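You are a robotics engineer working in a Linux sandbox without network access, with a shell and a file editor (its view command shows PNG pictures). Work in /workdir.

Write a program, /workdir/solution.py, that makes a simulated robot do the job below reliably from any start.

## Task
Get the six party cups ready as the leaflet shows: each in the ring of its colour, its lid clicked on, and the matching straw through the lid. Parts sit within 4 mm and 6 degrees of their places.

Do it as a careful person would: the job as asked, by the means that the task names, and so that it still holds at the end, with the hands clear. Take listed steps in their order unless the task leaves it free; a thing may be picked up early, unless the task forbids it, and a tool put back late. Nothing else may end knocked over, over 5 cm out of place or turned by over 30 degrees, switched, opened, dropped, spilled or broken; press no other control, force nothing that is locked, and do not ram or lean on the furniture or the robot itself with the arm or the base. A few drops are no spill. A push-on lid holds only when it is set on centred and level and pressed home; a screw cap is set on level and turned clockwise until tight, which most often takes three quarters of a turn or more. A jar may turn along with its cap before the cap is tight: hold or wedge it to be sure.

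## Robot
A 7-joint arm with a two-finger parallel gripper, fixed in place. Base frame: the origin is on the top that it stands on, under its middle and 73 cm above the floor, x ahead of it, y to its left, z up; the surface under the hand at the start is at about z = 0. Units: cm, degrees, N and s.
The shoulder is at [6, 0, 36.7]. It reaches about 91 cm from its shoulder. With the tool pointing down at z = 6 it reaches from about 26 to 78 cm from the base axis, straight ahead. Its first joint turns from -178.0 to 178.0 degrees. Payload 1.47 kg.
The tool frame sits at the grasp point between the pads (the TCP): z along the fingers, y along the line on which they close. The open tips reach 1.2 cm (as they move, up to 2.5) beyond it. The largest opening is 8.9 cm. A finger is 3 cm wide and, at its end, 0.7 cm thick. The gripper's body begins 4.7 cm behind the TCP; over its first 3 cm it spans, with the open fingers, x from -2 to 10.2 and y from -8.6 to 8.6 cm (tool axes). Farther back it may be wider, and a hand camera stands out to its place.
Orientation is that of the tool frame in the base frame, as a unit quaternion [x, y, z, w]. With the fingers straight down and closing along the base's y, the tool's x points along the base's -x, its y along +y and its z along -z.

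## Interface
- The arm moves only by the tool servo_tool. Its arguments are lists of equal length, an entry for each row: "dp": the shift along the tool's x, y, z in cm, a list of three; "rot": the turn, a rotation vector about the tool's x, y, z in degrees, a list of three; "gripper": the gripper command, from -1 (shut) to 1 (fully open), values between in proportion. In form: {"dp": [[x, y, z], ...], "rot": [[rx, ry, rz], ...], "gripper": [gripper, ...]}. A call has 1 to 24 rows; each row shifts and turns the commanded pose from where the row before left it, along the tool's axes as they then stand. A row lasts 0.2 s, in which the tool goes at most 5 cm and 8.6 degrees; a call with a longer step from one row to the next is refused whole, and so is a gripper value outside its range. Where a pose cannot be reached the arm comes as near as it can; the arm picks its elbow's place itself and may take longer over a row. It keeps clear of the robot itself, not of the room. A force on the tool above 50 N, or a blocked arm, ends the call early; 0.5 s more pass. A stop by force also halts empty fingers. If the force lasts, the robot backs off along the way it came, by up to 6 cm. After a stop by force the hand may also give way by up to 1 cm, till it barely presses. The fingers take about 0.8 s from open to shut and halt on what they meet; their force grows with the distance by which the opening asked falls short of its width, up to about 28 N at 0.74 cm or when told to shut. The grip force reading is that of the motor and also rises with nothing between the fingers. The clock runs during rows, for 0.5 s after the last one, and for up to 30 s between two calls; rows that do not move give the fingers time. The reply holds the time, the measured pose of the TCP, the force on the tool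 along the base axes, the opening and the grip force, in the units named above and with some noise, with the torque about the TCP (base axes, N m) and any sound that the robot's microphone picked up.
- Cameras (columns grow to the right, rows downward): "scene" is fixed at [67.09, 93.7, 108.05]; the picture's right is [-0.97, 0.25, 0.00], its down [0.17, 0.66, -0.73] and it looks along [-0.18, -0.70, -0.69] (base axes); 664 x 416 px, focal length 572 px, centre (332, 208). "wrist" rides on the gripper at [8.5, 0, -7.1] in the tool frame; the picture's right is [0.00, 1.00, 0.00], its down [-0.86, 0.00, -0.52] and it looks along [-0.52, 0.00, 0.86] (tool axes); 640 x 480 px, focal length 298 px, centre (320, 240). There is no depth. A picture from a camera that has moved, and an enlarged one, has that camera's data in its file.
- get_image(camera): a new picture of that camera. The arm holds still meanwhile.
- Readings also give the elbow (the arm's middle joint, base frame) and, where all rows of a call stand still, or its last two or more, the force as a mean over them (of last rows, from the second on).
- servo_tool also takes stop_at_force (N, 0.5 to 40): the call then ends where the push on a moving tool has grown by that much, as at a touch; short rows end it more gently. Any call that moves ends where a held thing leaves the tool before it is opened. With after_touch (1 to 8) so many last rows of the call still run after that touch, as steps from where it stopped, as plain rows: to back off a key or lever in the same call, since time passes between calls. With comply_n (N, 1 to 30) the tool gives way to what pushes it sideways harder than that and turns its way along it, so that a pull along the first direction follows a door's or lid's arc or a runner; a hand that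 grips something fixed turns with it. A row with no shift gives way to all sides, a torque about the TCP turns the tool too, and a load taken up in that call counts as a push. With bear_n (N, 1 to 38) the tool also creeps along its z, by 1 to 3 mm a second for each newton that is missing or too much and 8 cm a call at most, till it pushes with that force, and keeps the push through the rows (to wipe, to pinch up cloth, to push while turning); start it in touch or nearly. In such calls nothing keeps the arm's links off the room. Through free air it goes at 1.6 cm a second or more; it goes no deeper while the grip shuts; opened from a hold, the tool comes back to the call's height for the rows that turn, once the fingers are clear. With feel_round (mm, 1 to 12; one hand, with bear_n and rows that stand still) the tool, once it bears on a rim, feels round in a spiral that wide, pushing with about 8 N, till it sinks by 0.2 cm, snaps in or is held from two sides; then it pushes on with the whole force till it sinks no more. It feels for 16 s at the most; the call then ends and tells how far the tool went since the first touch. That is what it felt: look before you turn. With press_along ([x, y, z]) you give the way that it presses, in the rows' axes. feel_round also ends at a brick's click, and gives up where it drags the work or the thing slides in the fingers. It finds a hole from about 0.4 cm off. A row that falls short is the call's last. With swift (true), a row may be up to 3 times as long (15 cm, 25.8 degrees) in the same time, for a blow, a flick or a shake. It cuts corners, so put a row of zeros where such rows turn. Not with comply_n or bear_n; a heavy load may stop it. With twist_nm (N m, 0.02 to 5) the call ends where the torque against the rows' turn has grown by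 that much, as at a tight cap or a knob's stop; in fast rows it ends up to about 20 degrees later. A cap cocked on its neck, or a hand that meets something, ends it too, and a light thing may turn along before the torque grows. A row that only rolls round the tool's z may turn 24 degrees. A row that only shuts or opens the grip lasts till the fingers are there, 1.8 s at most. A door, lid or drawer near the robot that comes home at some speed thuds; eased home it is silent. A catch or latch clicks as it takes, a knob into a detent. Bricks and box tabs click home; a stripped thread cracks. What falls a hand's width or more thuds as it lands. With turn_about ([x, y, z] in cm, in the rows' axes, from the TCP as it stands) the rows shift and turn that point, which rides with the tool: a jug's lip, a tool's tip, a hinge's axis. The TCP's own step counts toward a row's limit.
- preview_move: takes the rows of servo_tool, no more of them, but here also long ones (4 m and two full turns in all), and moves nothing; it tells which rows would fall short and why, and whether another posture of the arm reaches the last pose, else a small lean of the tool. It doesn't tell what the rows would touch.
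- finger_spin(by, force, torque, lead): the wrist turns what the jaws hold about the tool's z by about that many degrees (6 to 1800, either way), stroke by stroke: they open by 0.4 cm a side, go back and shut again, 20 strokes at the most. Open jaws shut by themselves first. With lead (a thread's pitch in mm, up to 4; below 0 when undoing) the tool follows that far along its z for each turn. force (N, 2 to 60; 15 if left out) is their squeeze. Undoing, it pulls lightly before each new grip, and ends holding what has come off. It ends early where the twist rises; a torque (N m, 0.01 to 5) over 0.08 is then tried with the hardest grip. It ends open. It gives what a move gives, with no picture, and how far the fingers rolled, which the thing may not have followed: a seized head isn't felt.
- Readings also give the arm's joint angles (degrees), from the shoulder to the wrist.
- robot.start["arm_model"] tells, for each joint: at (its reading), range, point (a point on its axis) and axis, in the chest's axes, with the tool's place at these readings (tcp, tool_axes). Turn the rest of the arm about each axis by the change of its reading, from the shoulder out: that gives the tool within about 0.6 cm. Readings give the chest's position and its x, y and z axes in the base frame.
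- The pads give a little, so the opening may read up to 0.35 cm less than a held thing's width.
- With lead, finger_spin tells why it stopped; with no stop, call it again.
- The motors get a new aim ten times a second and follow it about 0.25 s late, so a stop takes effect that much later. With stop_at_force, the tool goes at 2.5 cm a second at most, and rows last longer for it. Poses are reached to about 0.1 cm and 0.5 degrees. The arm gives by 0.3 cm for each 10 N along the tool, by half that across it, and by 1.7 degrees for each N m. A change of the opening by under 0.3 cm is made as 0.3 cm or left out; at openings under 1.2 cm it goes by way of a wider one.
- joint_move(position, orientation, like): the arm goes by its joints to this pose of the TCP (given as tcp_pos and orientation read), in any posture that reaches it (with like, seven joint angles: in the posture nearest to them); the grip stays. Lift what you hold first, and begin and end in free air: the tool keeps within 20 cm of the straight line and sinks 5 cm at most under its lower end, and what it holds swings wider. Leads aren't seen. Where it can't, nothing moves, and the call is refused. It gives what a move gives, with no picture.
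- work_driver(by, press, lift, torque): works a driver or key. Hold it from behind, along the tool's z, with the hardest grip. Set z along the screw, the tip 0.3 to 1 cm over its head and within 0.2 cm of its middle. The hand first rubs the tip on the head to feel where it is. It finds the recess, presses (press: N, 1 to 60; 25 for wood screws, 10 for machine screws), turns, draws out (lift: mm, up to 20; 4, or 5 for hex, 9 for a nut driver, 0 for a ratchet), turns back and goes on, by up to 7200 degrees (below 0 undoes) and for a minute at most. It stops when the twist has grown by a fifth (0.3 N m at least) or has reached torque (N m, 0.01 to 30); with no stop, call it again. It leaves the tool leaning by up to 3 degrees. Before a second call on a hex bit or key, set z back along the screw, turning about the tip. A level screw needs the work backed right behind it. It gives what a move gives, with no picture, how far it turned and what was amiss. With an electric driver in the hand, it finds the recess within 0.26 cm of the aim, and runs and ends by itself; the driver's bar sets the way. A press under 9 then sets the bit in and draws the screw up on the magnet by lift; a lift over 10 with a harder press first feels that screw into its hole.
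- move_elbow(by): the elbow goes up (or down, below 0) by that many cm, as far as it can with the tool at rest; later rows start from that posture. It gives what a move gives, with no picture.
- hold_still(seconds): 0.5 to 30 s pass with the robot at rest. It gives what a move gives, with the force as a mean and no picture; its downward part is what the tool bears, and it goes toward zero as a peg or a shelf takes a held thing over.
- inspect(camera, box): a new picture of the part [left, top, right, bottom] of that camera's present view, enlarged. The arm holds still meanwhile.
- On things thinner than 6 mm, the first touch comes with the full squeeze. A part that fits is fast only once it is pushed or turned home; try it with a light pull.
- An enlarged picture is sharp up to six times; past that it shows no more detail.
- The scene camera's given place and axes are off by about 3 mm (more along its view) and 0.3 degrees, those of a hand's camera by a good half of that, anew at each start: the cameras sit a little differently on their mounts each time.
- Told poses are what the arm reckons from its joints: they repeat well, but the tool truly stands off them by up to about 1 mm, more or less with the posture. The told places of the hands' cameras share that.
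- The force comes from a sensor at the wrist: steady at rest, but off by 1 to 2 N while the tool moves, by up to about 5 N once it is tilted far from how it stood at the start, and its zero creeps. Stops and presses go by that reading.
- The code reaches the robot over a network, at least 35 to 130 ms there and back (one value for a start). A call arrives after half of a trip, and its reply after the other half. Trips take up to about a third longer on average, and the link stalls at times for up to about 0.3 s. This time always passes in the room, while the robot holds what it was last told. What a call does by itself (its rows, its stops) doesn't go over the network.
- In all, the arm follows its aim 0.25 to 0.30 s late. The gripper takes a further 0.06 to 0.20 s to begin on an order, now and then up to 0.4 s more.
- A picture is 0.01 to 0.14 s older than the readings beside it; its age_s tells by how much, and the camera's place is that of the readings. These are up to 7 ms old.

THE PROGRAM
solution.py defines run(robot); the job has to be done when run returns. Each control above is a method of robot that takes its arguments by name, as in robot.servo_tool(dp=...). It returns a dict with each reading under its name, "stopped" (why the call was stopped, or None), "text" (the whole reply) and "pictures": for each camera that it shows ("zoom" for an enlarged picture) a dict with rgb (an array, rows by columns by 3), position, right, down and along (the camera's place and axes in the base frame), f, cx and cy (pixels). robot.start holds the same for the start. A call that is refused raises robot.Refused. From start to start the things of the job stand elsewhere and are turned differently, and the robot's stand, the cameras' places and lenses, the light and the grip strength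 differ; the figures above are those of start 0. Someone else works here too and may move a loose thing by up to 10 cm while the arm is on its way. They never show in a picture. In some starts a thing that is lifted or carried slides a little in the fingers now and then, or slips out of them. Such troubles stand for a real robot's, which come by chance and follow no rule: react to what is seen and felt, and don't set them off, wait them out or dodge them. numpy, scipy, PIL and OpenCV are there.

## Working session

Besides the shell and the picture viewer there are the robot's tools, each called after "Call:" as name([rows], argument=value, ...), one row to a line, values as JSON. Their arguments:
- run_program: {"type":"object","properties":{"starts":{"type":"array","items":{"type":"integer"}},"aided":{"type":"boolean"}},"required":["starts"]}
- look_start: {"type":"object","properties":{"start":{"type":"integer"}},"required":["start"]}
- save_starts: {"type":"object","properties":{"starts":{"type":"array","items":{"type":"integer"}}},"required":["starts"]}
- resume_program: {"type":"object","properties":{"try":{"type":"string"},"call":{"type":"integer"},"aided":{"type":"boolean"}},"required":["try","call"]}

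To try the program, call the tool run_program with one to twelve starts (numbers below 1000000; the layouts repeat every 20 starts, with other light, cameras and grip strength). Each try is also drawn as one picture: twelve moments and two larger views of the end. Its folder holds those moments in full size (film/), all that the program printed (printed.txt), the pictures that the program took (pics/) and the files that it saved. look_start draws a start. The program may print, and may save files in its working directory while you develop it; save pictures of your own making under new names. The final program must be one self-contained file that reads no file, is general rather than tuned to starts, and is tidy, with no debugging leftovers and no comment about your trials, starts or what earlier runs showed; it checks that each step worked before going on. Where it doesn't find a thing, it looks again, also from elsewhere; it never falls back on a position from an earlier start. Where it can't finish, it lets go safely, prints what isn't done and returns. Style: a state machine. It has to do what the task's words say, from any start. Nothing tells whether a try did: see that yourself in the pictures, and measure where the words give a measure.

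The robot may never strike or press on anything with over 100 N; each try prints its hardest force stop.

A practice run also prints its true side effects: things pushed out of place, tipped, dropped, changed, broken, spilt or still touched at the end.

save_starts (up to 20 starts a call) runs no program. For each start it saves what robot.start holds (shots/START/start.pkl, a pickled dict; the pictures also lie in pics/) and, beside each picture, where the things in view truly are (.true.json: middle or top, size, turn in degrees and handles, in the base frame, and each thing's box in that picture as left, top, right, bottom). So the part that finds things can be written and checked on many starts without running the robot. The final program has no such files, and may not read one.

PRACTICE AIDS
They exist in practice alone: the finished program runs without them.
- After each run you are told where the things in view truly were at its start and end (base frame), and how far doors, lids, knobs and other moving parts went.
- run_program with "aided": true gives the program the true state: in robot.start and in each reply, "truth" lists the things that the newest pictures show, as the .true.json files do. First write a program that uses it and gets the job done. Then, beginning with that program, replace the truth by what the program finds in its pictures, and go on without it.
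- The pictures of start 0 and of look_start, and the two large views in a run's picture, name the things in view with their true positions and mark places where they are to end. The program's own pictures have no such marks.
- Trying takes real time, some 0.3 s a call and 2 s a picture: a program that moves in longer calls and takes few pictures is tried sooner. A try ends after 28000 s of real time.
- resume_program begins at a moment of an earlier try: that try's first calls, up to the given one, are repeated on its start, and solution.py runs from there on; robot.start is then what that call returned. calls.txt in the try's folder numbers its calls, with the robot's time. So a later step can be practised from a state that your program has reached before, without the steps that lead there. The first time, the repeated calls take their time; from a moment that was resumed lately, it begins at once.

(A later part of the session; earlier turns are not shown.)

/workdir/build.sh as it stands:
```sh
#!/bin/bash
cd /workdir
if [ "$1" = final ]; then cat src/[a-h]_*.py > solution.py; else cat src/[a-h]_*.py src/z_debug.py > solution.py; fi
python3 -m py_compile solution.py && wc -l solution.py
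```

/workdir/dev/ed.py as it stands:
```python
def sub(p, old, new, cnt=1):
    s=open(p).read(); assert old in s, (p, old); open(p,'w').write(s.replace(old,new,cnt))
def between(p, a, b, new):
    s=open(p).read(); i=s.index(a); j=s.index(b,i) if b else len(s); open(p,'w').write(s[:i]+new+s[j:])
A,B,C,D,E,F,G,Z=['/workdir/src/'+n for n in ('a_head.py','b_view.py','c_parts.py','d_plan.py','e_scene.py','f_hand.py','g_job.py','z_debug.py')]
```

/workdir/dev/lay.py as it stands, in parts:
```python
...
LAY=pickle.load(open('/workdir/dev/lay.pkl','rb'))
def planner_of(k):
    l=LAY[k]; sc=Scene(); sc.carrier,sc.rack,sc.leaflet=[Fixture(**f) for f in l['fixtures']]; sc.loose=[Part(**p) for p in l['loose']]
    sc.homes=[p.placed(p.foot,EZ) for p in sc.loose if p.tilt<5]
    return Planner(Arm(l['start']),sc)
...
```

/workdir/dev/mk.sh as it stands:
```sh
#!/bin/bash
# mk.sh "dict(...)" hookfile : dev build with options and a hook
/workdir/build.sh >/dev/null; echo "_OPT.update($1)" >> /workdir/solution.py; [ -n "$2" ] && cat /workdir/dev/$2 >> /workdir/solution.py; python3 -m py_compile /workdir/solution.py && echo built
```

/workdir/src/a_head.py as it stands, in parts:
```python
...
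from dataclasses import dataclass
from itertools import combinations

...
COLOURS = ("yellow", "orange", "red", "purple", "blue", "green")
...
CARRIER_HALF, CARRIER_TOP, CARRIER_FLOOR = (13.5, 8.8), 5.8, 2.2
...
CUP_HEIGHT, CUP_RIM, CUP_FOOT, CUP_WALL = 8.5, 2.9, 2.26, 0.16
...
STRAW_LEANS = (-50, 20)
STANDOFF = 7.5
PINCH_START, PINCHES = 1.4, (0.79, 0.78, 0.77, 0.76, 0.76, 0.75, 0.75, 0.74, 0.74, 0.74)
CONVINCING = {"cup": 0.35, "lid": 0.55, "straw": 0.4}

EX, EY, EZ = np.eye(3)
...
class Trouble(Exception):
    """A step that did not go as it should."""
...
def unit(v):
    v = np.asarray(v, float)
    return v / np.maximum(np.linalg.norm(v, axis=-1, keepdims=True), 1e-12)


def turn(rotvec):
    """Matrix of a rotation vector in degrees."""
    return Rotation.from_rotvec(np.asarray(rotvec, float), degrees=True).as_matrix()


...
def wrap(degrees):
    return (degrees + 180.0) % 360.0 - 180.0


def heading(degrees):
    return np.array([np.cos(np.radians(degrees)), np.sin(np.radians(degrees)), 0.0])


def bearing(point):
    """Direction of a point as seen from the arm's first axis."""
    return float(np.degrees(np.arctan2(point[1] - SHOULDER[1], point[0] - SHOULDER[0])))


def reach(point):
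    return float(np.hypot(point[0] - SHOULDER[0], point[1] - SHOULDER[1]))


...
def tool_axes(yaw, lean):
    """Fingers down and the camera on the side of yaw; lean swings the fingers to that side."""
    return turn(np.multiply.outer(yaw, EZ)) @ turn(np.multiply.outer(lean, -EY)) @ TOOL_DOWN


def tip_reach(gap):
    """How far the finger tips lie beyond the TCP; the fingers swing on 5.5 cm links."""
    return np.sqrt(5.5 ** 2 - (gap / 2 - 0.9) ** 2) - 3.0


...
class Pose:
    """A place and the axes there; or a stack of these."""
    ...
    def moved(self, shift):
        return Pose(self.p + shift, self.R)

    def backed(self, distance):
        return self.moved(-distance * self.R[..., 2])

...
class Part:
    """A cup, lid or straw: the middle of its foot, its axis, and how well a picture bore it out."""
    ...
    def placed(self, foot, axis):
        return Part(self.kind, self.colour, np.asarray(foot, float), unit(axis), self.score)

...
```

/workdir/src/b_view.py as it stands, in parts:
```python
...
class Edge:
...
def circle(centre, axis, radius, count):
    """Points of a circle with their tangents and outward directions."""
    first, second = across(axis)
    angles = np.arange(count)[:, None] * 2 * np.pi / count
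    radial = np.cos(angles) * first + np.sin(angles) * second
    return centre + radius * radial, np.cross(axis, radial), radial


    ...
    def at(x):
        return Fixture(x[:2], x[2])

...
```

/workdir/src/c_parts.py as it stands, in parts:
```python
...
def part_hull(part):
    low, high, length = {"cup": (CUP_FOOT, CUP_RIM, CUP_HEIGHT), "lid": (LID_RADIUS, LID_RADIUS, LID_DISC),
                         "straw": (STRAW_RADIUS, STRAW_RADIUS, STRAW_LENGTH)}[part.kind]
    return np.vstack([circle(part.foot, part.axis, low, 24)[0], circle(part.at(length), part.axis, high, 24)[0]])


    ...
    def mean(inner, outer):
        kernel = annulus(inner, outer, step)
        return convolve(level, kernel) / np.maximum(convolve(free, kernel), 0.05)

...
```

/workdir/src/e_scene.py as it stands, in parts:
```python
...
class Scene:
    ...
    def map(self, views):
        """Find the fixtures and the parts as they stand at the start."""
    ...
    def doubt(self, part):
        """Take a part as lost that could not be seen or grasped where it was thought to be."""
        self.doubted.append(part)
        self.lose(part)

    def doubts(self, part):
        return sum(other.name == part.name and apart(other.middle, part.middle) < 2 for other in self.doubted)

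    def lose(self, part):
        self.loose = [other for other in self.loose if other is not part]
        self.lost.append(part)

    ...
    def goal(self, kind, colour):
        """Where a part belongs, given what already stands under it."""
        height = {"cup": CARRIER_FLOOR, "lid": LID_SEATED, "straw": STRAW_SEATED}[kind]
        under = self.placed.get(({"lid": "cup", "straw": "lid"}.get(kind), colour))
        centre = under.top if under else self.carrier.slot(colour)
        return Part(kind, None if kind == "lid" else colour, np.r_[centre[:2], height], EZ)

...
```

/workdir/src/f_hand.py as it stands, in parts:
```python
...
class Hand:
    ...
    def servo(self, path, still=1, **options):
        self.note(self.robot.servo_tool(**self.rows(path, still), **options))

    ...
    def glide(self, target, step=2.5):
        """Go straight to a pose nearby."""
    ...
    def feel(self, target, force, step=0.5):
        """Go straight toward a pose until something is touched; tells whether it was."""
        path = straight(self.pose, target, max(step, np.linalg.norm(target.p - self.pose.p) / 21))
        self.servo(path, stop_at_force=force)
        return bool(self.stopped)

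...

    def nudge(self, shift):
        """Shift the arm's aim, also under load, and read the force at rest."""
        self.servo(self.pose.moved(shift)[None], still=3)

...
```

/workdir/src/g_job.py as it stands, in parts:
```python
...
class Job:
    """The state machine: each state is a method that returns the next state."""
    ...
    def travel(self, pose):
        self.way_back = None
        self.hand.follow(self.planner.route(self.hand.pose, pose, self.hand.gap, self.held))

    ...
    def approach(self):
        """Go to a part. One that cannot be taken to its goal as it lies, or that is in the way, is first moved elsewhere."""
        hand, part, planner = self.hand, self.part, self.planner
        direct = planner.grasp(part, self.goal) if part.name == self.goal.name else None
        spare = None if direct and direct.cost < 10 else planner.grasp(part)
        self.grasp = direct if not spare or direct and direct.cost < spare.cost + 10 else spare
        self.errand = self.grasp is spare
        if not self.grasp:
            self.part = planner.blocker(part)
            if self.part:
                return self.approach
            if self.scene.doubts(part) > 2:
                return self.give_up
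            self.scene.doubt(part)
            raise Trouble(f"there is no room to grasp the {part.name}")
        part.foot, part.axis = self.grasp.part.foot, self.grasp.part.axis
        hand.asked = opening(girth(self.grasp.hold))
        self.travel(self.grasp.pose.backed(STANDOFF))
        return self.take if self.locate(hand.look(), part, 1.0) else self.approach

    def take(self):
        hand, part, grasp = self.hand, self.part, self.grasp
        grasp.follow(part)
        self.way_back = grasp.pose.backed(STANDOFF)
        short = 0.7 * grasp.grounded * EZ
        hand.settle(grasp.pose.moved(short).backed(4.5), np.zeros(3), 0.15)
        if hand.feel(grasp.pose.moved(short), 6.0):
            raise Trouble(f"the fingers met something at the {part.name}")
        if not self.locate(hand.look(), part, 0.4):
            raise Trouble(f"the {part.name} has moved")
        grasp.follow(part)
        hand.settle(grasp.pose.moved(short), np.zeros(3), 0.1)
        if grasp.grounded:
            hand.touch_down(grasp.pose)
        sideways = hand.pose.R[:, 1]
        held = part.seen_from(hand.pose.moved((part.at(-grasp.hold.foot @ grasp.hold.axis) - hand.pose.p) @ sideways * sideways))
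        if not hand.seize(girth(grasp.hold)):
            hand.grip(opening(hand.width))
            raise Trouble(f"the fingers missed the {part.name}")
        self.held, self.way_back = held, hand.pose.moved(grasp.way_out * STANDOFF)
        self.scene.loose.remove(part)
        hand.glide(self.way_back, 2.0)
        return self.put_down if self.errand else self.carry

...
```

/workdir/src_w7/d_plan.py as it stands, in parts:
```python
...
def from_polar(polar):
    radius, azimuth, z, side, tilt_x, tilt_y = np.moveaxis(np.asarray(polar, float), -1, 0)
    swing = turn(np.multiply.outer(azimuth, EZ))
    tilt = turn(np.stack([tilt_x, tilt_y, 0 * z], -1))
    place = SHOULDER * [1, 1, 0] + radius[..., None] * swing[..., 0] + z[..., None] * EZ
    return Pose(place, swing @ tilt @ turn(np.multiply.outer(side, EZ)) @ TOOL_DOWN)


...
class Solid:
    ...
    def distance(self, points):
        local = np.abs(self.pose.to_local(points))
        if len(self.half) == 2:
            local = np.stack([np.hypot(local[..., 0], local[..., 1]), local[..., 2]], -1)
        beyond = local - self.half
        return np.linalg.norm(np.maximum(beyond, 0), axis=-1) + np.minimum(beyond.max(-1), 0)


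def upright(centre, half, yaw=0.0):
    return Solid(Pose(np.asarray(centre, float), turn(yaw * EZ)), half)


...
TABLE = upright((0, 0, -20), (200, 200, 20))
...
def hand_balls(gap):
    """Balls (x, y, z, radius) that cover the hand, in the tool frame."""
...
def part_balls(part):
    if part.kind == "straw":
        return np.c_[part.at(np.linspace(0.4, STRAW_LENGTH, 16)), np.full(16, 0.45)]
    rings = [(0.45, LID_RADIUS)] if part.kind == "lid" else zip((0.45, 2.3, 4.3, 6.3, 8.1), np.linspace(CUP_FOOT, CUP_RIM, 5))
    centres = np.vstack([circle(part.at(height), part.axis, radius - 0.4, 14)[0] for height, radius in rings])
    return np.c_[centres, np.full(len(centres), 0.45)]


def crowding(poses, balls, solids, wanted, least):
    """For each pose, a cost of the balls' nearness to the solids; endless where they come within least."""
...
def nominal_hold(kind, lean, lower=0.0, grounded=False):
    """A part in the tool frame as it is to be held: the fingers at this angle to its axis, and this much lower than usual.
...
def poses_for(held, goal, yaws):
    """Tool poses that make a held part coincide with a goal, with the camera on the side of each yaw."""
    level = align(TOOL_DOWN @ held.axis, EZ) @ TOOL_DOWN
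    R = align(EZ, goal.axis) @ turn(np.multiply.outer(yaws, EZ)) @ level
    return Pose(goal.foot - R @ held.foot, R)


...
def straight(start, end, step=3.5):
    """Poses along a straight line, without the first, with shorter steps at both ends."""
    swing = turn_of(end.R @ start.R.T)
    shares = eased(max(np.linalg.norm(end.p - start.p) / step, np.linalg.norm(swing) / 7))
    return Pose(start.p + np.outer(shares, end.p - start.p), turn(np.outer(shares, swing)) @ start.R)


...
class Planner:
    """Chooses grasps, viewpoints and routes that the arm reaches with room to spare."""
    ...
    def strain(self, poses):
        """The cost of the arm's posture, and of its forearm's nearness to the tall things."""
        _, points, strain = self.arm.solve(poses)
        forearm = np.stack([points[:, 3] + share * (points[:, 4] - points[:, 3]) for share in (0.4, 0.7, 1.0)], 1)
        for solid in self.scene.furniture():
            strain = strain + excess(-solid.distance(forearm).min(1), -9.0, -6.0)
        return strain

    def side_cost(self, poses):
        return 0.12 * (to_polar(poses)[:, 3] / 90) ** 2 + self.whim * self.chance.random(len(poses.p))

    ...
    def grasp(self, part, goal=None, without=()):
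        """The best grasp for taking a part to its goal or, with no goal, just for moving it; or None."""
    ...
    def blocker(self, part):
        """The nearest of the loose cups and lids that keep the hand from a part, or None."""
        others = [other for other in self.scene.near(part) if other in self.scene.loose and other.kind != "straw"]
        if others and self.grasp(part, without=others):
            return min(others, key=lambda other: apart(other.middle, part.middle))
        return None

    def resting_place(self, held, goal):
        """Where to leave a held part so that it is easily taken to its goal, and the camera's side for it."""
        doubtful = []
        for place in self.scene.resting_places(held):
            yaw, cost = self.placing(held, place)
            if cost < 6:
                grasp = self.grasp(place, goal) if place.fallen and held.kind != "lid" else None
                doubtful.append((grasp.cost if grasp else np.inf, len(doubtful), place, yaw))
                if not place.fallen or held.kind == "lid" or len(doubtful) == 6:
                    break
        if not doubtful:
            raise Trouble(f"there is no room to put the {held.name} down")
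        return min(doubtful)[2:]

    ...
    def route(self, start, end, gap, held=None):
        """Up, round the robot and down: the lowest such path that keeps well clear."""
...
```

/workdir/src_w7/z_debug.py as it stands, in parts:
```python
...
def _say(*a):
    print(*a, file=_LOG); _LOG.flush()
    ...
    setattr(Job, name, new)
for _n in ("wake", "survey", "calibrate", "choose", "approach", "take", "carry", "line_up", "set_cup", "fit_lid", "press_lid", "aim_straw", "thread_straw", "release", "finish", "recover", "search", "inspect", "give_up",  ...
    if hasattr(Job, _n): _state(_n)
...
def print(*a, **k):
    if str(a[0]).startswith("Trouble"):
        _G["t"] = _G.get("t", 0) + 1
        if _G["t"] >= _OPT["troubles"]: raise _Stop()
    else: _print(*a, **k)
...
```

```bash
cd /workdir/dev; cat lay.py; cp -r ../src ../src_w9; cat > e91.py <<'EOF'
from ed import *
sub(D, '''    def resting_place(self, held, goal):''', '''    def tow(self, cup):
        """The pose with the shut fingers in a lying cup's mouth, and a shift to where the cup can be grasped; or None."""
        solids = self.scene.solids(without=[cup])
        yaws = np.degrees(np.arctan2(cup.axis[1], cup.axis[0])) + np.arange(0, 360, 7.5)
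        holds = [nominal_hold("cup", lean, -0.6) for lean in (42, -42, 25)]
        tows = []
        for shift in np.outer((5, -5, 9, -9), unit(np.cross(EZ, cup.axis))):
            way = [cup.placed(cup.foot + share * shift, cup.axis) for share in (0.5, 1.0)]
            if min(solid.distance(part_hull(each)).min() for solid in solids for each in way) > -0.7 and self.grasp(way[1], without=[cup]):
                for poses in (poses_for(hold, cup, yaws).backed(0.7) for hold in holds):
                    stations = [each.backed(back) for each in (poses, poses.moved(shift)) for back in (0, STANDOFF)]
                    cost = np.max([crowding(each, hand_balls(0.0), solids, 2.2, 0.3) + self.strain(each) for each in stations], 0)
                    cost += self.side_cost(poses) + np.linalg.norm(shift) / 4
                    tows.append((cost.min(), poses[cost.argmin()], shift))
        best = min(tows, key=lambda tow: tow[0], default=(np.inf,))
        return best[1:] if np.isfinite(best[0]) else None

    def resting_place(self, held, goal):''')
EOF
PYTHONPATH=. python3 e91.py; cd ..; ./build.sh; cd dev; cat > t60.py <<'EOF'
from lay import *
from multiprocessing import Pool
import time
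def one(k):
    pl=planner_of(k); sc=pl.scene; rng=np.random.default_rng(k); out=[]
    loose=list(sc.loose); c=sc.carrier
    for t in range(8):
        n=rng.integers(0,6); sc.placed={}; 
        for col in COLOURS[:n]: sc.placed['cup',col]=sc.goal('cup',col)
        sc.loose=[p for p in loose if not(p.kind=='cup' and p.colour in COLOURS[:n+1])]
        sol=[s for s in sc.solids() if s is not TABLE]; car=upright(c.at(0,0,0),CARRIER_HALF+(CARRIER_TOP,),c.yaw)
        src=[p for p in loose if p.kind=='cup'][0].foot; src=np.mean([p.foot for p in loose if p.kind=='cup'],0)
        while True:
            mid=np.r_[c.centre[:2]+rng.uniform(-20,20,2),2.8]; ax=np.sin(np.radians(85.7))*heading(rng.uniform(0,360))+np.cos(np.radians(85.7))*EZ
            cup=Part('cup',COLOURS[n],mid-4.25*ax,ax); H=np.vstack([part_hull(cup),circle(cup.middle,ax,2.58,24)[0]])
            if unit(src[:2]-c.centre[:2])@unit(mid[:2]-c.centre[:2])>0.2 and 0<car.distance(H).min()<0.6 and min(s.distance(H).min() for s in sol)>0: break
        sc.loose.append(cup)
        if pl.grasp(cup): out.append('g'); continue
        if pl.blocker(cup): out.append('b'); continue
        t0=time.time(); tw=pl.tow(cup)
        if tw:
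            try: pl.route(from_polar([38,0,40,0,0,0]),tw[0].backed(STANDOFF),0.0); out.append('T(%.0fs)'%(time.time()-t0))
            except Trouble: out.append('NOROUTE')
        else: out.append('NONE(r%.0f,dir%.0f)'%(reach(mid),wrap(np.degrees(np.arctan2(ax[1],ax[0]))-bearing(mid))))
    return '%d %s'%(k,' '.join(out))
with Pool(2) as P: print('\n'.join(P.map(one,sorted(LAY))))
EOF
time python3 t60.py
```

```text
from replay import *
LAY=pickle.load(open('/workdir/dev/lay.pkl','rb'))
def planner_of(k):
    l=LAY[k]; sc=Scene(); sc.carrier,sc.rack,sc.leaflet=[Fixture(**f) for f in l['fixtures']]; sc.loose=[Part(**p) for p in l['loose']]
    sc.homes=[p.placed(p.foot,EZ) for p in sc.loose if p.tilt<5]
    return Planner(Arm(l['start']),sc)
def pick(sc,goal): return min([p for p in sc.loose if p.name==goal.name],key=lambda p:apart(p.foot,goal.foot))
def advance(sc,upto):
    for step in [(k,c) for k in KINDS for c in COLOURS]:
        if step==upto: return
        g=sc.goal(*step); sc.loose.remove(pick(sc,g)); sc.placed[step]=g
2226 solution.py
0 T(4s) g g g NONE(r33,dir142) g g g
1 b T(3s) T(8s) g NONE(r55,dir-109) T(6s) T(8s) g
2 g T(7s) g T(4s) g g NONE(r16,dir85) NONE(r16,dir78)
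3 g g g g g NONE(r49,dir77) g g
4 NONE(r19,dir132) g b g g NONE(r15,dir158) NONE(r18,dir-4) b
5 NONE(r47,dir96) g NONE(r45,dir-128) g g g g g
6 g g NONE(r60,dir99) g g g g g
7 g g g T(3s) NONE(r50,dir124) T(3s) NONE(r53,dir53) g
8 g g g g g g g g
9 g g g NONE(r34,dir21) g NONE(r48,dir91) g NONE(r46,dir48)
10 NONE(r49,dir22) g NONE(r47,dir-84) NONE(r27,dir-5) NONE(r46,dir135) g NONE(r33,dir-167) g
11 g g g g g g g g
12 g g g g b g g g
13 T(5s) g NONE(r22,dir-124) g NONE(r46,dir-80) g g NONE(r21,dir-96)
14 g NONE(r55,dir59) T(4s) NONE(r53,dir-82) g g g NONE(r46,dir-23)
15 g g g g g NONE(r41,dir-136) g g
16 NONE(r46,dir61) g g g g g NONE(r33,dir-5) g
17 g g g g g g g g
18 NONE(r15,dir18) g g g NONE(r23,dir-146) g NONE(r15,dir173) NONE(r17,dir131)
19 b g g g g g g g
real	4m10.869s
user	7m51.524s
sys	0m0.121s
```

```bash
cd /workdir/dev; cat > e92.py <<'EOF'
from ed import *
between(D, '    def tow(self, cup):', '    def resting_place(self, held, goal):', '''    def rolling(self, cup):
        """The pose with the shut fingers' ends on a lying cup, and the stroke that rolls it toward more room; or None."""
        solids = self.scene.solids(without=[cup])

        def room(shift):
            return min(solid.distance(part_hull(cup) + shift).min() for solid in solids if solid is not TABLE)

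        stroke = max(np.outer((ROLL_STROKE, -ROLL_STROKE), unit(np.cross(EZ, cup.axis))), key=room)
        leans, sides = (grid.ravel() for grid in np.meshgrid(np.arange(-40, 41, 10), (0, 180)))
        R = turn(np.outer(leans, unit(stroke))) @ tool_axes(np.degrees(np.arctan2(stroke[1], stroke[0])) + sides, 0.0)
        poses = Pose(cup.middle + (CUP_FOOT + CUP_RIM) / 2 * EZ - stroke / 4 - tip_reach(0.0) * R[..., 2], R)
        stations = [each.backed(back) for each in (poses, poses.moved(stroke)) for back in (0, STANDOFF)]
        cost = np.max([crowding(each, hand_balls(0.0), solids, 2.2, 0.3) + self.strain(each) for each in stations], 0)
        cost += self.side_cost(poses) + (leans / 30) ** 2
        return (poses[cost.argmin()], stroke) if np.isfinite(cost.min()) and room(stroke / 2) > room(0) + 0.1 else None

''')
sub(A, "STANDOFF = 7.5\n", "STANDOFF = 7.5\nROLL_STROKE = 4.0\n")
EOF
PYTHONPATH=. python3 e92.py; cd ..; ./build.sh; cd dev; python3 - <<'EOF'
s=open('t60.py').read()
i=s.index("        t0=time.time()"); j=s.index("    return '%d")
s=s[:i]+'''        res='LOOP'
        for it in range(6):
            tw=pl.rolling(cup)
            if not tw:
                near=sorted((round(float(s.distance(part_hull(cup)).min()),1),i) for i,s in enumerate(sc.solids(without=[cup])) if s is not TABLE)[:2]
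                res='NONE%d(r%.0f %s)'%(it,reach(mid),near); break
            try: pl.route(from_polar([38,0,40,0,0,0]),tw[0].backed(STANDOFF),0.0)
            except Trouble: res='NOROUTE'; break
            cup.foot=cup.foot+tw[1]/2
            if pl.grasp(cup) or pl.blocker(cup): res='R%d'%(it+1); break
        out.append(res)
'''+s[j:]
open('t61.py','w').write(s)
EOF
time python3 t61.py
```

```text
2226 solution.py
0 R1 g g g R1 g g g
1 b R1 R1 g NONE0(r55 [(0.2, 5), (1.3, 9)]) R1 R1 g
2 g NONE0(r15 [(0.5, 9), (1.5, 13)]) g NONE0(r40 [(0.8, 9), (0.9, 5)]) g g NONE0(r16 [(0.5, 9), (2.1, 0)]) NONE0(r16 [(0.1, 9), (2.2, 0)])
3 g g g g g NONE1(r49 [(1.5, 5), (1.6, 9)]) g g
4 NONE0(r19 [(0.4, 9), (0.7, 0)]) g b g g NONE0(r15 [(0.5, 9), (0.7, 0)]) NONE0(r18 [(0.4, 9), (2.0, 0)]) b
5 NONE0(r47 [(1.7, 9), (2.0, 5)]) g NONE0(r45 [(0.5, 9), (1.0, 5)]) g g g g g
6 g g R1 g g g g g
7 g g g R1 NONE0(r50 [(0.2, 9), (1.1, 13)]) R1 NONE1(r53 [(1.6, 5), (2.3, 9)]) g
8 g g g g g g g g
9 g g g R1 g NONE0(r48 [(0.3, 9), (1.0, 5)]) g NONE1(r46 [(2.1, 5), (2.4, 9)])
10 NONE0(r49 [(0.4, 5), (0.5, 9)]) g NONE0(r47 [(0.1, 9), (0.7, 5)]) R1 R1 g R1 g
11 g g g g g g g g
12 g g g g b g g g
13 R1 g NONE1(r22 [(2.1, 9), (3.1, 0)]) g NONE0(r46 [(1.3, 9), (2.7, 5)]) g g NONE2(r21 [(2.0, 0), (3.1, 9)])
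14 g R1 NONE0(r45 [(0.0, 9), (5.7, 20)]) R1 g g g R1
15 g g g g g R1 g g
16 NONE0(r46 [(0.2, 9), (1.8, 5)]) g g g g g NONE0(r33 [(2.3, 9), (2.6, 11)]) g
17 g g g g g g g g
18 R2 g g g R1 g R1 NONE0(r17 [(0.0, 9), (3.6, 0)])
19 b g g g g g g g
real	4m11.831s
user	7m22.137s
sys	0m0.188s
```

```bash
cd /workdir/dev; cat > e93.py <<'EOF'
from ed import *
between(D, '    def rolling(self, cup):', '    def resting_place(self, held, goal):', '''    def stroke(self, cup):
        """The pose with the shut fingers' ends on a lying cup, and their stroke that takes it into more room; or None.

        Along its axis the cup is dragged; sideways it rolls, half as far as the fingers go.
        """
        solids, balls = self.scene.solids(without=[cup]), part_balls(cup)
        sideways, crest = unit(np.cross(EZ, cup.axis)), cup.middle + (CUP_FOOT + CUP_RIM) / 2 * EZ
        leans, sides = (grid.ravel() for grid in np.meshgrid(np.arange(-40, 41, 10), (0, 180)))
        R = turn(np.outer(leans, sideways)) @ tool_axes(np.degrees(np.arctan2(sideways[1], sideways[0])) + sides, 0.0)
        best, most = None, 0.2
        for roll, drag in product(np.outer((-2, 0, 2), sideways), np.outer(np.arange(-18, 19, 3), np.cross(sideways, EZ))):
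            swept = balls[:, :3] + np.linspace(0 * roll, roll + drag, 7)[:, None]
            room = np.min([(solid.distance(swept) - balls[:, 3]).min(1) for solid in solids if solid is not TABLE], 0)
            gain = min(room[-1], 5) - room[0] - 0.12 * np.linalg.norm(drag)
            if gain > most and room.min() > min(room[0], 0) - 0.4:
                poses, stroke = Pose(crest - roll / 2 - tip_reach(0.0) * R[..., 2], R), 2 * roll + drag
                stations = [poses.moved(share * stroke).backed(back) for share in (0, 0.5, 1) for back in (0, STANDOFF)]
                cost = np.max([crowding(each, hand_balls(0.0), solids, 2.2, 0.3) + self.strain(each) for each in stations], 0)
                cost += self.side_cost(poses) + (leans / 30) ** 2
                if np.isfinite(cost.min()):
                    best, most = (poses[cost.argmin()], stroke), gain
        return best

''')
sub(A, "STANDOFF = 7.5\nROLL_STROKE = 4.0\n", "STANDOFF = 7.5\n")
sub(A, "from itertools import combinations", "from itertools import combinations, product")
sub(G, '''            self.part = planner.blocker(part)
            if self.part:
                return self.approach
            if self.scene.doubts(part) > 2:
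                return self.give_up
            self.scene.doubt(part)
            raise Trouble(f"there is no room to grasp the {part.name}")
''', '''            return self.make_room
''')
sub(G, '''    def take(self):''', '''    def make_room(self):
        """Move what keeps the hand from a part, or else draw a lying cup into the open under the shut fingers."""
        hand, part = self.hand, self.part
        self.part = self.planner.blocker(part)
        if self.part:
            return self.approach
        way = self.planner.stroke(part) if part.kind == "cup" and abs(part.tilt - 86) < 15 else None
        if not way and self.scene.doubts(part) > 2:
            return self.give_up
        if not way:
            self.scene.doubt(part)
            raise Trouble(f"there is no room to grasp the {part.name}")
        pose, stroke = way
        hand.asked = 0.0
        self.travel(pose.backed(STANDOFF))
        self.way_back = hand.pose
        self.scene.lose(part)
        if not hand.feel(pose.moved(0.8 * EZ), 3.0) and hand.feel(pose.moved(-0.8 * EZ), 2.0, 0.1):
            hand.wipe(stroke, 4.0)
            part.foot = part.foot + stroke
        self.way_back = hand.pose.backed(STANDOFF)
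        hand.glide(self.way_back)
        return self.choose

    def take(self):''')
sub(F, '''    def nudge(self, shift):''', '''    def wipe(self, stroke, force):
        """Go along a level stroke while bearing down with this force."""
        path = straight(self.pose, self.pose.moved(stroke), max(0.3, np.linalg.norm(stroke) / 21))
        self.servo(path, bear_n=force, press_along=(-EZ @ self.pose.R).tolist())

    def nudge(self, shift):''')
sub(Z, '"put_down", "turn_over")', '"put_down", "make_room")')
EOF
PYTHONPATH=. python3 e93.py; cd ..; ./build.sh; cd dev; sed -i 's/pl.rolling(cup)/pl.stroke(cup)/; s|cup.foot=cup.foot+tw\[1\]/2|sd=unit(np.cross(EZ,cup.axis)); cup.foot=cup.foot+tw[1]-tw[1]@sd*sd/2; dr=np.linalg.norm(np.cross(tw[1],sd))|; s|res=.R%d.%(it+1)|res="R%d/%.0f"%(it+1,dr)|' t61.py; time python3 t61.py
```

```text
2255 solution.py
0 R1/12 g g g R1/15 g g g
1 b R1/12 R1/9 g R1/12 R1/9 R1/12 g
2 g NONE2(r15 [(1.8, 0), (3.7, 14)]) g R1/18 g g NONE0(r16 [(0.5, 9), (2.1, 0)]) R1/15
3 g g g g g R1/12 g g
4 R1/18 g b g g NONE0(r15 [(0.5, 9), (0.7, 0)]) R1/18 b
5 R1/12 g NONE0(r45 [(0.5, 9), (1.0, 5)]) g g g g g
6 g g R1/6 g g g g g
7 g g g R1/12 R1/18 R1/12 R1/15 g
8 g g g g g g g g
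9 g g g R1/0 g NONE0(r48 [(0.3, 9), (1.0, 5)]) g R1/15
10 NONE0(r49 [(0.4, 5), (0.5, 9)]) g NONE0(r47 [(0.1, 9), (0.7, 5)]) R1/6 R1/18 g R1/12 g
11 g g g g g g g g
12 g g g g b g g g
13 R1/15 g NONE1(r22 [(3.0, 9), (3.1, 0)]) g R1/12 g g NONE1(r21 [(1.7, 9), (2.0, 0)])
14 g R1/0 NONE0(r45 [(0.0, 9), (5.7, 20)]) R1/3 g g g R1/0
15 g g g g g R1/0 g g
16 NONE0(r46 [(0.2, 9), (1.8, 5)]) g g g g g R1/15 g
17 g g g g g g g g
18 R2/3 g g g R1/12 g R1/0 R1/3
19 b g g g g g g g
real	4m29.545s
user	7m59.639s
sys	0m0.244s
```

```bash
cd /workdir/dev; sed -i 's/0.12 \* np.linalg.norm(drag)/0.2 * np.linalg.norm(drag)/' ../src/d_plan.py; cat hook_drop.py > hook_roll.py; cat >> hook_roll.py <<'EOF'
    count = Counter(); approach = Job.approach; stroke0 = Planner.stroke; blocker0 = Planner.blocker
    def forced(self, cup):
        Planner.stroke, Planner.blocker = stroke0, blocker0
        solids, balls = self.scene.solids(without=[cup]), part_balls(cup)
        sideways, crest = unit(np.cross(EZ, cup.axis)), cup.middle + (CUP_FOOT + CUP_RIM) / 2 * EZ
        leans, sides = (grid.ravel() for grid in np.meshgrid([(0, 0, 25, -25)[count[job.step] % 4]], (0, 180)))
        R = turn(np.outer(leans, sideways)) @ tool_axes(np.degrees(np.arctan2(sideways[1], sideways[0])) + sides, 0.0)
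        r, d = ((2, 0), (0, 9), (2, 12))[count[job.step] % 3]; best, most = None, -9
        for roll, drag in product(np.outer((-r, r), sideways), np.outer((-d, d), np.cross(sideways, EZ))):
            swept = balls[:, :3] + np.linspace(0 * roll, roll + drag, 7)[:, None]
            room = np.min([(solid.distance(swept) - balls[:, 3]).min(1) for solid in solids if solid is not TABLE], 0)
            gain = min(room[-1], 8) - abs(reach(cup.middle + drag) - 50) / 4
            if gain > most and room.min() > min(room[0], 0) - 0.4:
                poses, stroke = Pose(crest - roll / 2 - tip_reach(0.0) * R[..., 2], R), 2 * roll + drag
                stations = [poses.moved(share * stroke).backed(back) for share in (0, 0.5, 1) for back in (0, STANDOFF)]
                cost = np.max([crowding(each, hand_balls(0.0), solids, 2.2, 0.3) + self.strain(each) for each in stations], 0) + self.side_cost(poses)
                if np.isfinite(cost.min()): best, most, exp = (poses[cost.argmin()], stroke), gain, cup.foot + roll + drag
        if best: _say("   STROKE roll %s drag %s lean %s from %s expect %s" % (r, d, leans[0], cup.foot, exp))
        return best
    def approach2(self):
        if self.part.kind == "cup" and abs(self.part.tilt - 86) < 15 and count[self.step] < 3:
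            count[self.step] += 1; Planner.stroke = forced; Planner.blocker = lambda *a: None
            return self.make_room
        return approach(self)
    Job.approach = approach2
EOF
./mk.sh 'dict(troubles=1000, drop=("cup",), steps=3, range=(8,18))' hook_roll.py
```

```text
built
```

Call:
run_program(starts=[0,2], aided=true)

```text
start 0: the program ran to its end; ended at 814 s after 491 calls; force stops 0; side effects: none; picture: runs/036_start0/film.png
truly, at the start (base frame, cm): cup carrier middle [37.7, -2.4, 2.9], turned 148.0 degrees; party cup middle [50.6, 10.5, 4.9], turned -115.0 degrees; party straw middle [26.4, -34.2, 8.1], turned -138.0 degrees; party cup middle [52.1, 30.2, 4.6], turned 2.0 degrees; party straw middle [16.5, -43.0, 8.1], turned -138.0 degrees; party cup middle [73.8, 10.2, 4.9], turned 5.0 degrees; party straw middle [33.0, -28.4, 8.1], turned -138.0 degrees; party cup middle [42.8, 21.3, 4.6], turned -49.0 degrees; party straw middle [19.8, -40.1, 8.1], turned -138.0 degrees; party cup middle [73.0, 24.9, 4.6], turned 8.0 degrees; party straw middle [29.7, -31.3, 8.1], turned -138.0 degrees; party cup middle [67.5, 1.9, 4.9], turned 37.0 degrees; party straw middle [23.1, -37.2, 8.1], turned -138.0 degrees; cup lid middle [17.1, -13.0, 1.7], turned -138.0 degrees; cup lid middle [10.1, -19.3, 1.7], turned -138.0 degrees; cup lid middle [3.1, -25.5, 1.7], turned -138.0 degrees
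truly, at the end (base frame, cm): cup carrier middle [37.7, -2.4, 2.9], turned 148.0 degrees; party cup middle [42.5, -10.2, 6.5], turned 146.0 degrees; party straw middle [26.4, -34.2, 8.1], turned -138.0 degrees; party cup middle [35.6, -6.1, 6.5], turned -28.0 degrees; party straw middle [16.5, -43.0, 8.1], turned -138.0 degrees; party cup middle [28.5, -1.8, 6.5], turned 177.0 degrees; party straw middle [33.0, -28.4, 8.1], turned -138.0 degrees; party cup middle [42.9, 21.2, 4.5], turned -49.0 degrees; party straw middle [19.8, -40.1, 8.1], turned -138.0 degrees; party cup middle [73.3, 24.8, 4.6], turned 12.0 degrees; party straw middle [29.7, -31.3, 8.1], turned -138.0 degrees; party cup middle [70.4, -6.8, 2.5], turned 39.0 degrees; party straw middle [23.1, -37.2, 8.1], turned -138.0 degrees; cup lid middle [17.1, -13.0, 1.7], turned -138.0 degrees; cup lid middle [10.1, -19.3, 1.7], turned -138.0 degrees; cup lid middle [3.1, -25.5, 1.7], turned -138.0 degrees
Not done: purple cup, blue cup, green cup, yellow lid, orange lid, red lid, purple lid, blue lid, green lid, yellow straw, orange straw, red straw, purple straw, blue straw, green straw.

start 2: the program ran to its end; ended at 1228 s after 694 calls; force stops 0; side effects: tea towel was pushed out of place; picture: runs/036_start2/film.png
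truly, at the start (base frame, cm): cup carrier middle [30.2, -23.8, 2.9], turned 172.0 degrees; party cup middle [39.0, -2.5, 4.9], turned 120.0 degrees; party straw middle [40.5, -55.3, 8.1], turned -90.0 degrees; party straw middle [40.5, -68.5, 8.1], turned -90.0 degrees; party cup middle [27.6, 5.0, 4.9], turned 2.0 degrees; party straw middle [40.5, -46.5, 8.1], turned -90.0 degrees; party cup middle [46.4, 8.5, 4.9], turned -81.0 degrees; party straw middle [40.5, -64.1, 8.1], turned -90.0 degrees; party cup middle [43.2, 19.2, 4.6], turned 92.0 degrees; party straw middle [40.5, -50.9, 8.1], turned -90.0 degrees; party cup middle [24.6, -7.5, 4.9], turned 2.0 degrees; party straw middle [40.5, -59.7, 8.1], turned -90.0 degrees; cup lid middle [18.5, -48.1, 1.7], turned -90.0 degrees; cup lid middle [18.5, -57.5, 1.7], turned -90.0 degrees; cup lid middle [18.5, -66.9, 1.7], turned -90.0 degrees; cup lid middle [28.5, -48.1, 1.7], turned -90.0 degrees
truly, at the end (base frame, cm): cup carrier middle [30.2, -23.8, 2.9], turned 172.0 degrees; party cup middle [37.8, -29.0, 6.5], turned -120.0 degrees; party straw middle [40.5, -55.3, 8.1], turned -90.0 degrees; party cup middle [29.8, -27.8, 6.5], turned -171.0 degrees; party straw middle [40.5, -68.5, 8.1], turned -90.0 degrees; party cup middle [21.5, -26.9, 6.5], turned -6.0 degrees; party straw middle [40.5, -46.5, 8.1], turned -90.0 degrees; party cup middle [45.9, 8.6, 4.9], turned -81.0 degrees; party straw middle [40.5, -64.1, 8.1], turned -90.0 degrees; party cup middle [43.0, 19.2, 4.6], turned 90.0 degrees; party straw middle [40.5, -50.9, 8.1], turned -90.0 degrees; party cup middle [24.3, -7.6, 4.9], turned 3.0 degrees; party straw middle [40.5, -59.7, 8.1], turned -90.0 degrees; cup lid middle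 [18.5, -48.1, 1.7], turned -90.0 degrees; cup lid middle [18.5, -57.5, 1.7], turned -90.0 degrees; cup lid middle [18.5, -66.9, 1.7], turned -90.0 degrees
Not done: purple cup, blue cup, green cup, yellow lid, orange lid, red lid, purple lid, blue lid, green lid, yellow straw, orange straw, red straw, purple straw, blue straw, green straw.
```

```bash
cd /workdir; for s in 0 2; do echo "--- $s"; grep -E "STROKE|found|trouble|DROP|put at" runs/036_start$s/trace.txt | cut -c1-190; done; grep -n -A9 "STROKE" runs/036_start0/trace.txt | sed 's/ q\[[^]]*\]//; s/  */ /g' | cut -c1-220 | head -45
```

```text
--- 0
   DROP ('cup', 'yellow') carry from [68.11  7.81 12.7 ]
!! trouble the move was stopped: injected
!! trouble the yellow cup has left the fingers
   found yellow cup [77.33 10.57  2.23] tilt 86.6 s0.92 [ 0.84 -0.55  0.06] err [-0.02  0.06 -0.02] true tilt 86
!! trouble there is no room to grasp the yellow cup
   found yellow cup [77.38 10.61  2.13] tilt 86.5 s0.89 [ 0.84 -0.54  0.06] err [ 0.05  0.1  -0.11] true tilt 86
!! trouble there is no room to grasp the yellow cup
   found yellow cup [77.4  10.61  2.2 ] tilt 86.5 s0.90 [ 0.84 -0.54  0.06] err [ 0.06  0.1  -0.04] true tilt 86
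   STROKE roll 2 drag 0 lean -25 from [77.4  10.61  2.2 ] expect [78.49 12.29  2.2 ]
   found yellow cup [78.6  11.89  2.27] tilt 86.4 s0.91 [ 0.84 -0.54  0.06] err [ 0.07  0.1  -0.07] true tilt 86
   put at yellow cup [60.38  7.57  2.9 ] tilt 86.0 s0.59 [0.31 0.95 0.07]
   found yellow cup [60.54  7.74  2.67] tilt 85.2 s0.77 [0.31 0.95 0.08] err [ 0.04  0.07 -0.17] true tilt 86
   DROP ('cup', 'orange') carry from [48.84 28.62 10.21]
!! trouble the move was stopped: injected
!! trouble the orange cup has left the fingers
   found orange cup [46.11 34.89  2.12] tilt 86.0 s0.89 [-0.41  0.91  0.07] err [ 0.06  0.05 -0.18] true tilt 86
   STROKE roll 0 drag 9 lean 0 from [46.11 34.89  2.12] expect [42.38 43.08  2.12]
   found orange cup [42.53 43.05  2.09] tilt 85.5 s0.79 [-0.41  0.91  0.08] err [ 0.1   0.11 -0.18] true tilt 86
   STROKE roll 2 drag 12 lean 25 from [42.53 43.05  2.09] expect [49.26 32.91  2.09]
   found orange cup [50.96 33.9   2.06] tilt 86.2 s0.86 [-0.42  0.91  0.07] err [ 0.08  0.05 -0.15] true tilt 87
   STROKE roll 2 drag 0 lean -25 from [50.96 33.9   2.06] expect [52.77 34.74  2.06]
   found orange cup [52.21 34.53  2.19] tilt 85.5 s0.86 [-0.39  0.92  0.08] err [ 0.14  0.12 -0.08] true tilt 86
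   DROP ('cup', 'red') carry from [51.21 10.2  14.42]
!! trouble the move was stopped: injected
!! trouble the red cup has left the fingers
   found red cup [50.68  7.84  2.  ] tilt 42.9 s0.69 [-0.07 -0.68  0.73] err [ 0.1  -0.04 -0.09] true tilt 43
--- 2
   DROP ('cup', 'yellow') carry from [27.95  3.91 12.7 ]
!! trouble the move was stopped: injected
!! trouble the yellow cup has left the fingers
   found yellow cup [30.51  9.    2.78] tilt 85.9 s0.85 [0.47 0.88 0.07] err [-10.68  -6.46  -1.52] true tilt 11
   STROKE roll 0 drag 9 lean 0 from [30.51  9.    2.78] expect [34.77 16.93  2.78]
   found yellow cup [34.64 16.73  2.87] tilt 89.9 s0.80 [0.46 0.89 0.  ] err [-0.    0.01 -0.03] true tilt 90
   STROKE roll 2 drag 12 lean 25 from [34.64 16.73  2.87] expect [38.4  28.31  2.87]
   found yellow cup [36.72 28.06  2.07] tilt 84.2 s0.83 [0.45 0.89 0.1 ] err [ 0.02  0.14 -0.1 ] true tilt 86
!! trouble there is no room to grasp the yellow cup
   found yellow cup [36.67 28.08  2.15] tilt 84.3 s0.83 [0.45 0.89 0.1 ] err [-4.61 12.65 -2.03] true tilt 11
!! trouble the yellow cup is not where it was
   found yellow cup [37.65 26.04  2.1 ] tilt 85.2 s0.88 [0.42 0.9  0.08] err [-0.05  0.08 -0.15] true tilt 86
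!! trouble the yellow cup has moved
!! trouble there is no clear route
!! trouble there is no clear route
!! trouble there is no clear route
!! trouble there is no clear route
!! trouble there is no clear route
   put at yellow cup [ 18.2  -37.69   0.6 ] tilt 0.0 s0.77 [0. 0. 1.]
   found yellow cup [ 18.01 -37.61   0.1 ] tilt 0.1 s0.78 [-0.  0.  1.] err [-0.09 -0.    0.05] true tilt 0
   DROP ('cup', 'orange') carry from [22.27  4.61  8.44]
!! trouble the move was stopped: injected
!! trouble the orange cup has left the fingers
   found orange cup [20.54  8.39  2.77] tilt 85.2 s0.79 [-0.39  0.92  0.08] err [-0.03  0.08 -0.07] true tilt 86
!! trouble there is no room to grasp the orange cup
   found orange cup [20.56  8.41  2.72] tilt 85.3 s0.74 [-0.4   0.91  0.08] err [-0.05  0.08 -0.13] true tilt 86
!! trouble there is no room to grasp the orange cup
   found orange cup [20.51  8.39  2.72] tilt 85.1 s0.78 [-0.4   0.91  0.08] err [-0.08  0.07 -0.12] true tilt 86
!! trouble there is no room to grasp the orange cup
   found orange cup [20.5   8.38  2.73] tilt 85.0 s0.72 [-0.4   0.91  0.09] err [-0.09  0.06 -0.1 ] true tilt 86
   put at orange cup [ 22.34 -38.6    2.9 ] tilt 86.0 s0.76 [-0.98  0.21  0.07]
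   found orange cup [ 22.3  -37.8    2.07] tilt 85.7 s0.78 [-0.98  0.2   0.08] err [-0.06  0.04 -0.21] true tilt 86
!! trouble the orange cup has moved
   DROP ('cup', 'red') carry from [39.59 -9.99  9.46]
!! trouble the move was stopped: injected
!! trouble the red cup has left the fingers
   found red cup [38.83 -6.99  2.64] tilt 86.3 s0.93 [0.86 0.5  0.06] err [-0.1   0.12 -0.28] true tilt 86
   STROKE roll 0 drag 9 lean 0 from [38.83 -6.99  2.64] expect [46.63 -2.5   2.64]
   found red cup [46.49 -3.16  2.73] tilt 90.9 s0.81 [ 0.88  0.47 -0.02] err [-0.07  0.05 -0.14] true tilt 90
!! trouble there is no room to grasp the red cup
   found red cup [46.49 -3.18  2.71] tilt 91.3 s0.85 [ 0.88  0.48 -0.02] err [-0.08  0.06 -0.19] true tilt 90
   STROKE roll 2 drag 0 lean -25 from [46.49 -3.18  2.71] expect [47.45 -4.93  2.71]
   found red cup [48.14 -4.84  2.01] tilt 85.3 s0.81 [0.84 0.53 0.08] err [ 0.03  0.11 -0.24] true tilt 86
   found red cup [49.31 -0.88  2.07] tilt 85.5 s0.76 [0.86 0.51 0.08] err [ 0.06  0.08 -0.2 ] true tilt 86
   put at red cup [31.77  5.79  2.9 ] tilt 86.0 s0.62 [ 0.57 -0.82  0.07]
   found red cup [31.62  5.76  2.7 ] tilt 85.1 s0.73 [ 0.58 -0.81  0.08] err [-0.    0.03 -0.14] true tilt 86
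165: STROKE roll 2 drag 0 lean -25 from [77.4 10.61 2.2 ] expect [78.49 12.29 2.2 ]
166- #164 servo n12 t254 p[ 57.84 -17.56 27.04] F[0.1 0. 0. ] g0.00/21.1 
167- #166 servo n12 t257 p[76.94 9.78 14.02] F[-0.2 -0.1 -0.4] g0.00/21.1 
168- #167 servo n16 t261 p[79.56 7.99 8.09] F[ 0.1 0.1 -0.3] g0.00/21.0 
169- #168 servo n19 t264 p[79.55 8.01 7.35] F[ 0.3 -0.5 0.8] g0.00/20.8 stopped in row 12: the force on the tool changed by as much as was asked; the commanded pose now lies on the row's line, as far along as the tool go
170- #169 servo n16 t268 p[81.92 11.29 7.37] F[ 0.5 -1.2 4.1] g0.00/20.6 
171- #170 servo n6 t270 p[79.07 13.1 13.7 ] F[ 0.1 -0.2 -0.3] g0.00/21.0 
172-== choose ('cup', 'yellow') cpu 36
173-== search ('cup', 'yellow') cpu 36
174- #172 servo n17 t274 p[77.68 9.52 21.06] F[ 0.1 0. -0.3] g0.00/21.4 
--
321: STROKE roll 0 drag 9 lean 0 from [46.11 34.89 2.12] expect [42.38 43.08 2.12]
322- #315 servo n14 t522 p[43.53 35.11 29.56] F[-0.2 -0.3 -0.1] g0.00/16.5 
323- #317 servo n13 t525 p[44.26 38.78 14.89] F[ 0.3 -0.4 0. ] g0.00/16.0 
324- #318 servo n16 t529 p[44.44 38.7 8.13] F[ 0.4 -0.5 -0.4] g0.00/16.4 
325- #319 servo n18 t532 p[44.46 38.81 7.53] F[ 0. -0.6 0.6] g0.00/16.0 stopped in row 11: the force on the tool changed by as much as was asked; the commanded pose now lies on the row's line, as far along as the tool go
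326- #320 servo n24 t537 p[40.81 46.97 7.46] F[ 0.5 -1.5 3.8] g0.00/15.8 
327- #321 servo n6 t539 p[40.68 47.01 14.73] F[ 0.1 -0.3 0.1] g0.00/15.6 
328-== choose ('cup', 'orange') cpu 73
329-== search ('cup', 'orange') cpu 73
330- #323 servo n13 t542 p[43.39 43.42 29.52] F[ 0. -0.1 -0.3] g0.00/16.2 
--
340: STROKE roll 2 drag 12 lean 25 from [42.53 43.05 2.09] expect [49.26 32.91 2.09]
341- #333 servo n11 t555 p[38. 50.33 21.34] F[-0.1 -0.4 0.3] g0.00/15.9 
342- #335 servo n10 t557 p[38.17 50.32 13.96] F[0.1 0. 0. ] g0.00/16.2 
343- #336 servo n16 t561 p[39.45 47.47 8.03] F[0.1 0.2 0. ] g0.00/16.1 
344- #337 servo n19 t564 p[39.48 47.56 7.53] F[ 0. -0.2 0.1] g0.00/16.1 stopped in row 9: the force on the tool changed by as much as was asked; the commanded pose now lies on the row's line, as far along as the tool got
345- #338 servo n24 t569 p[47.96 38.39 7.44] F[-0.7 0.6 3.9] g0.00/15.9 
346- #339 servo n6 t571 p[46.62 41.11 13.99] F[ 0. -0.3 0. ] g0.00/15.9 
347-== choose ('cup', 'orange') cpu 74
348-== search ('cup', 'orange') cpu 74
349- #341 servo n18 t575 p[51.35 33.57 29.54] F[ 0. -0.7 -0.4] g0.00/16.0 
--
358: STROKE roll 2 drag 0 lean -25 from [50.96 33.9 2.06] expect [52.77 34.74 2.06]
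359- #350 servo n15 t590 p[48.54 36. 32.6 ] F[-0.1 -0.2 -0.3] g0.00/16.5 
360- #352 servo n15 t594 p[49.97 33.6 13.8 ] F[ 0.1 -0.7 -0.1] g0.00/16.1 
361- #353 servo n16 t598 p[48.75 36.42 8.02] F[ 0. -0.3 0.1] g0.00/16.3 
362- #354 servo n19 t600 p[48.78 36.42 7.38] F[ 0.3 -0.3 0.5] g0.00/15.8 stopped in row 10: the force on the tool changed by as much as was asked; the commanded pose now lies on the row's line, as far along as the tool g
363- #355 servo n16 t604 p[52.58 38.06 7.39] F[ 0. -0.9 4.4] g0.00/16.2 
364- #356 servo n5 t606 p[53.79 35.21 13.89] F[-0.1 -0.5 -0.2] g0.00/16.0 
365-== choose ('cup', 'orange') cpu 78
366-== search ('cup', 'orange') cpu 78
367- #358 servo n11 t609 p[53.68 35.07 22.16] F[-0.2 -0.4 0. ] g0.00/16.0 
```

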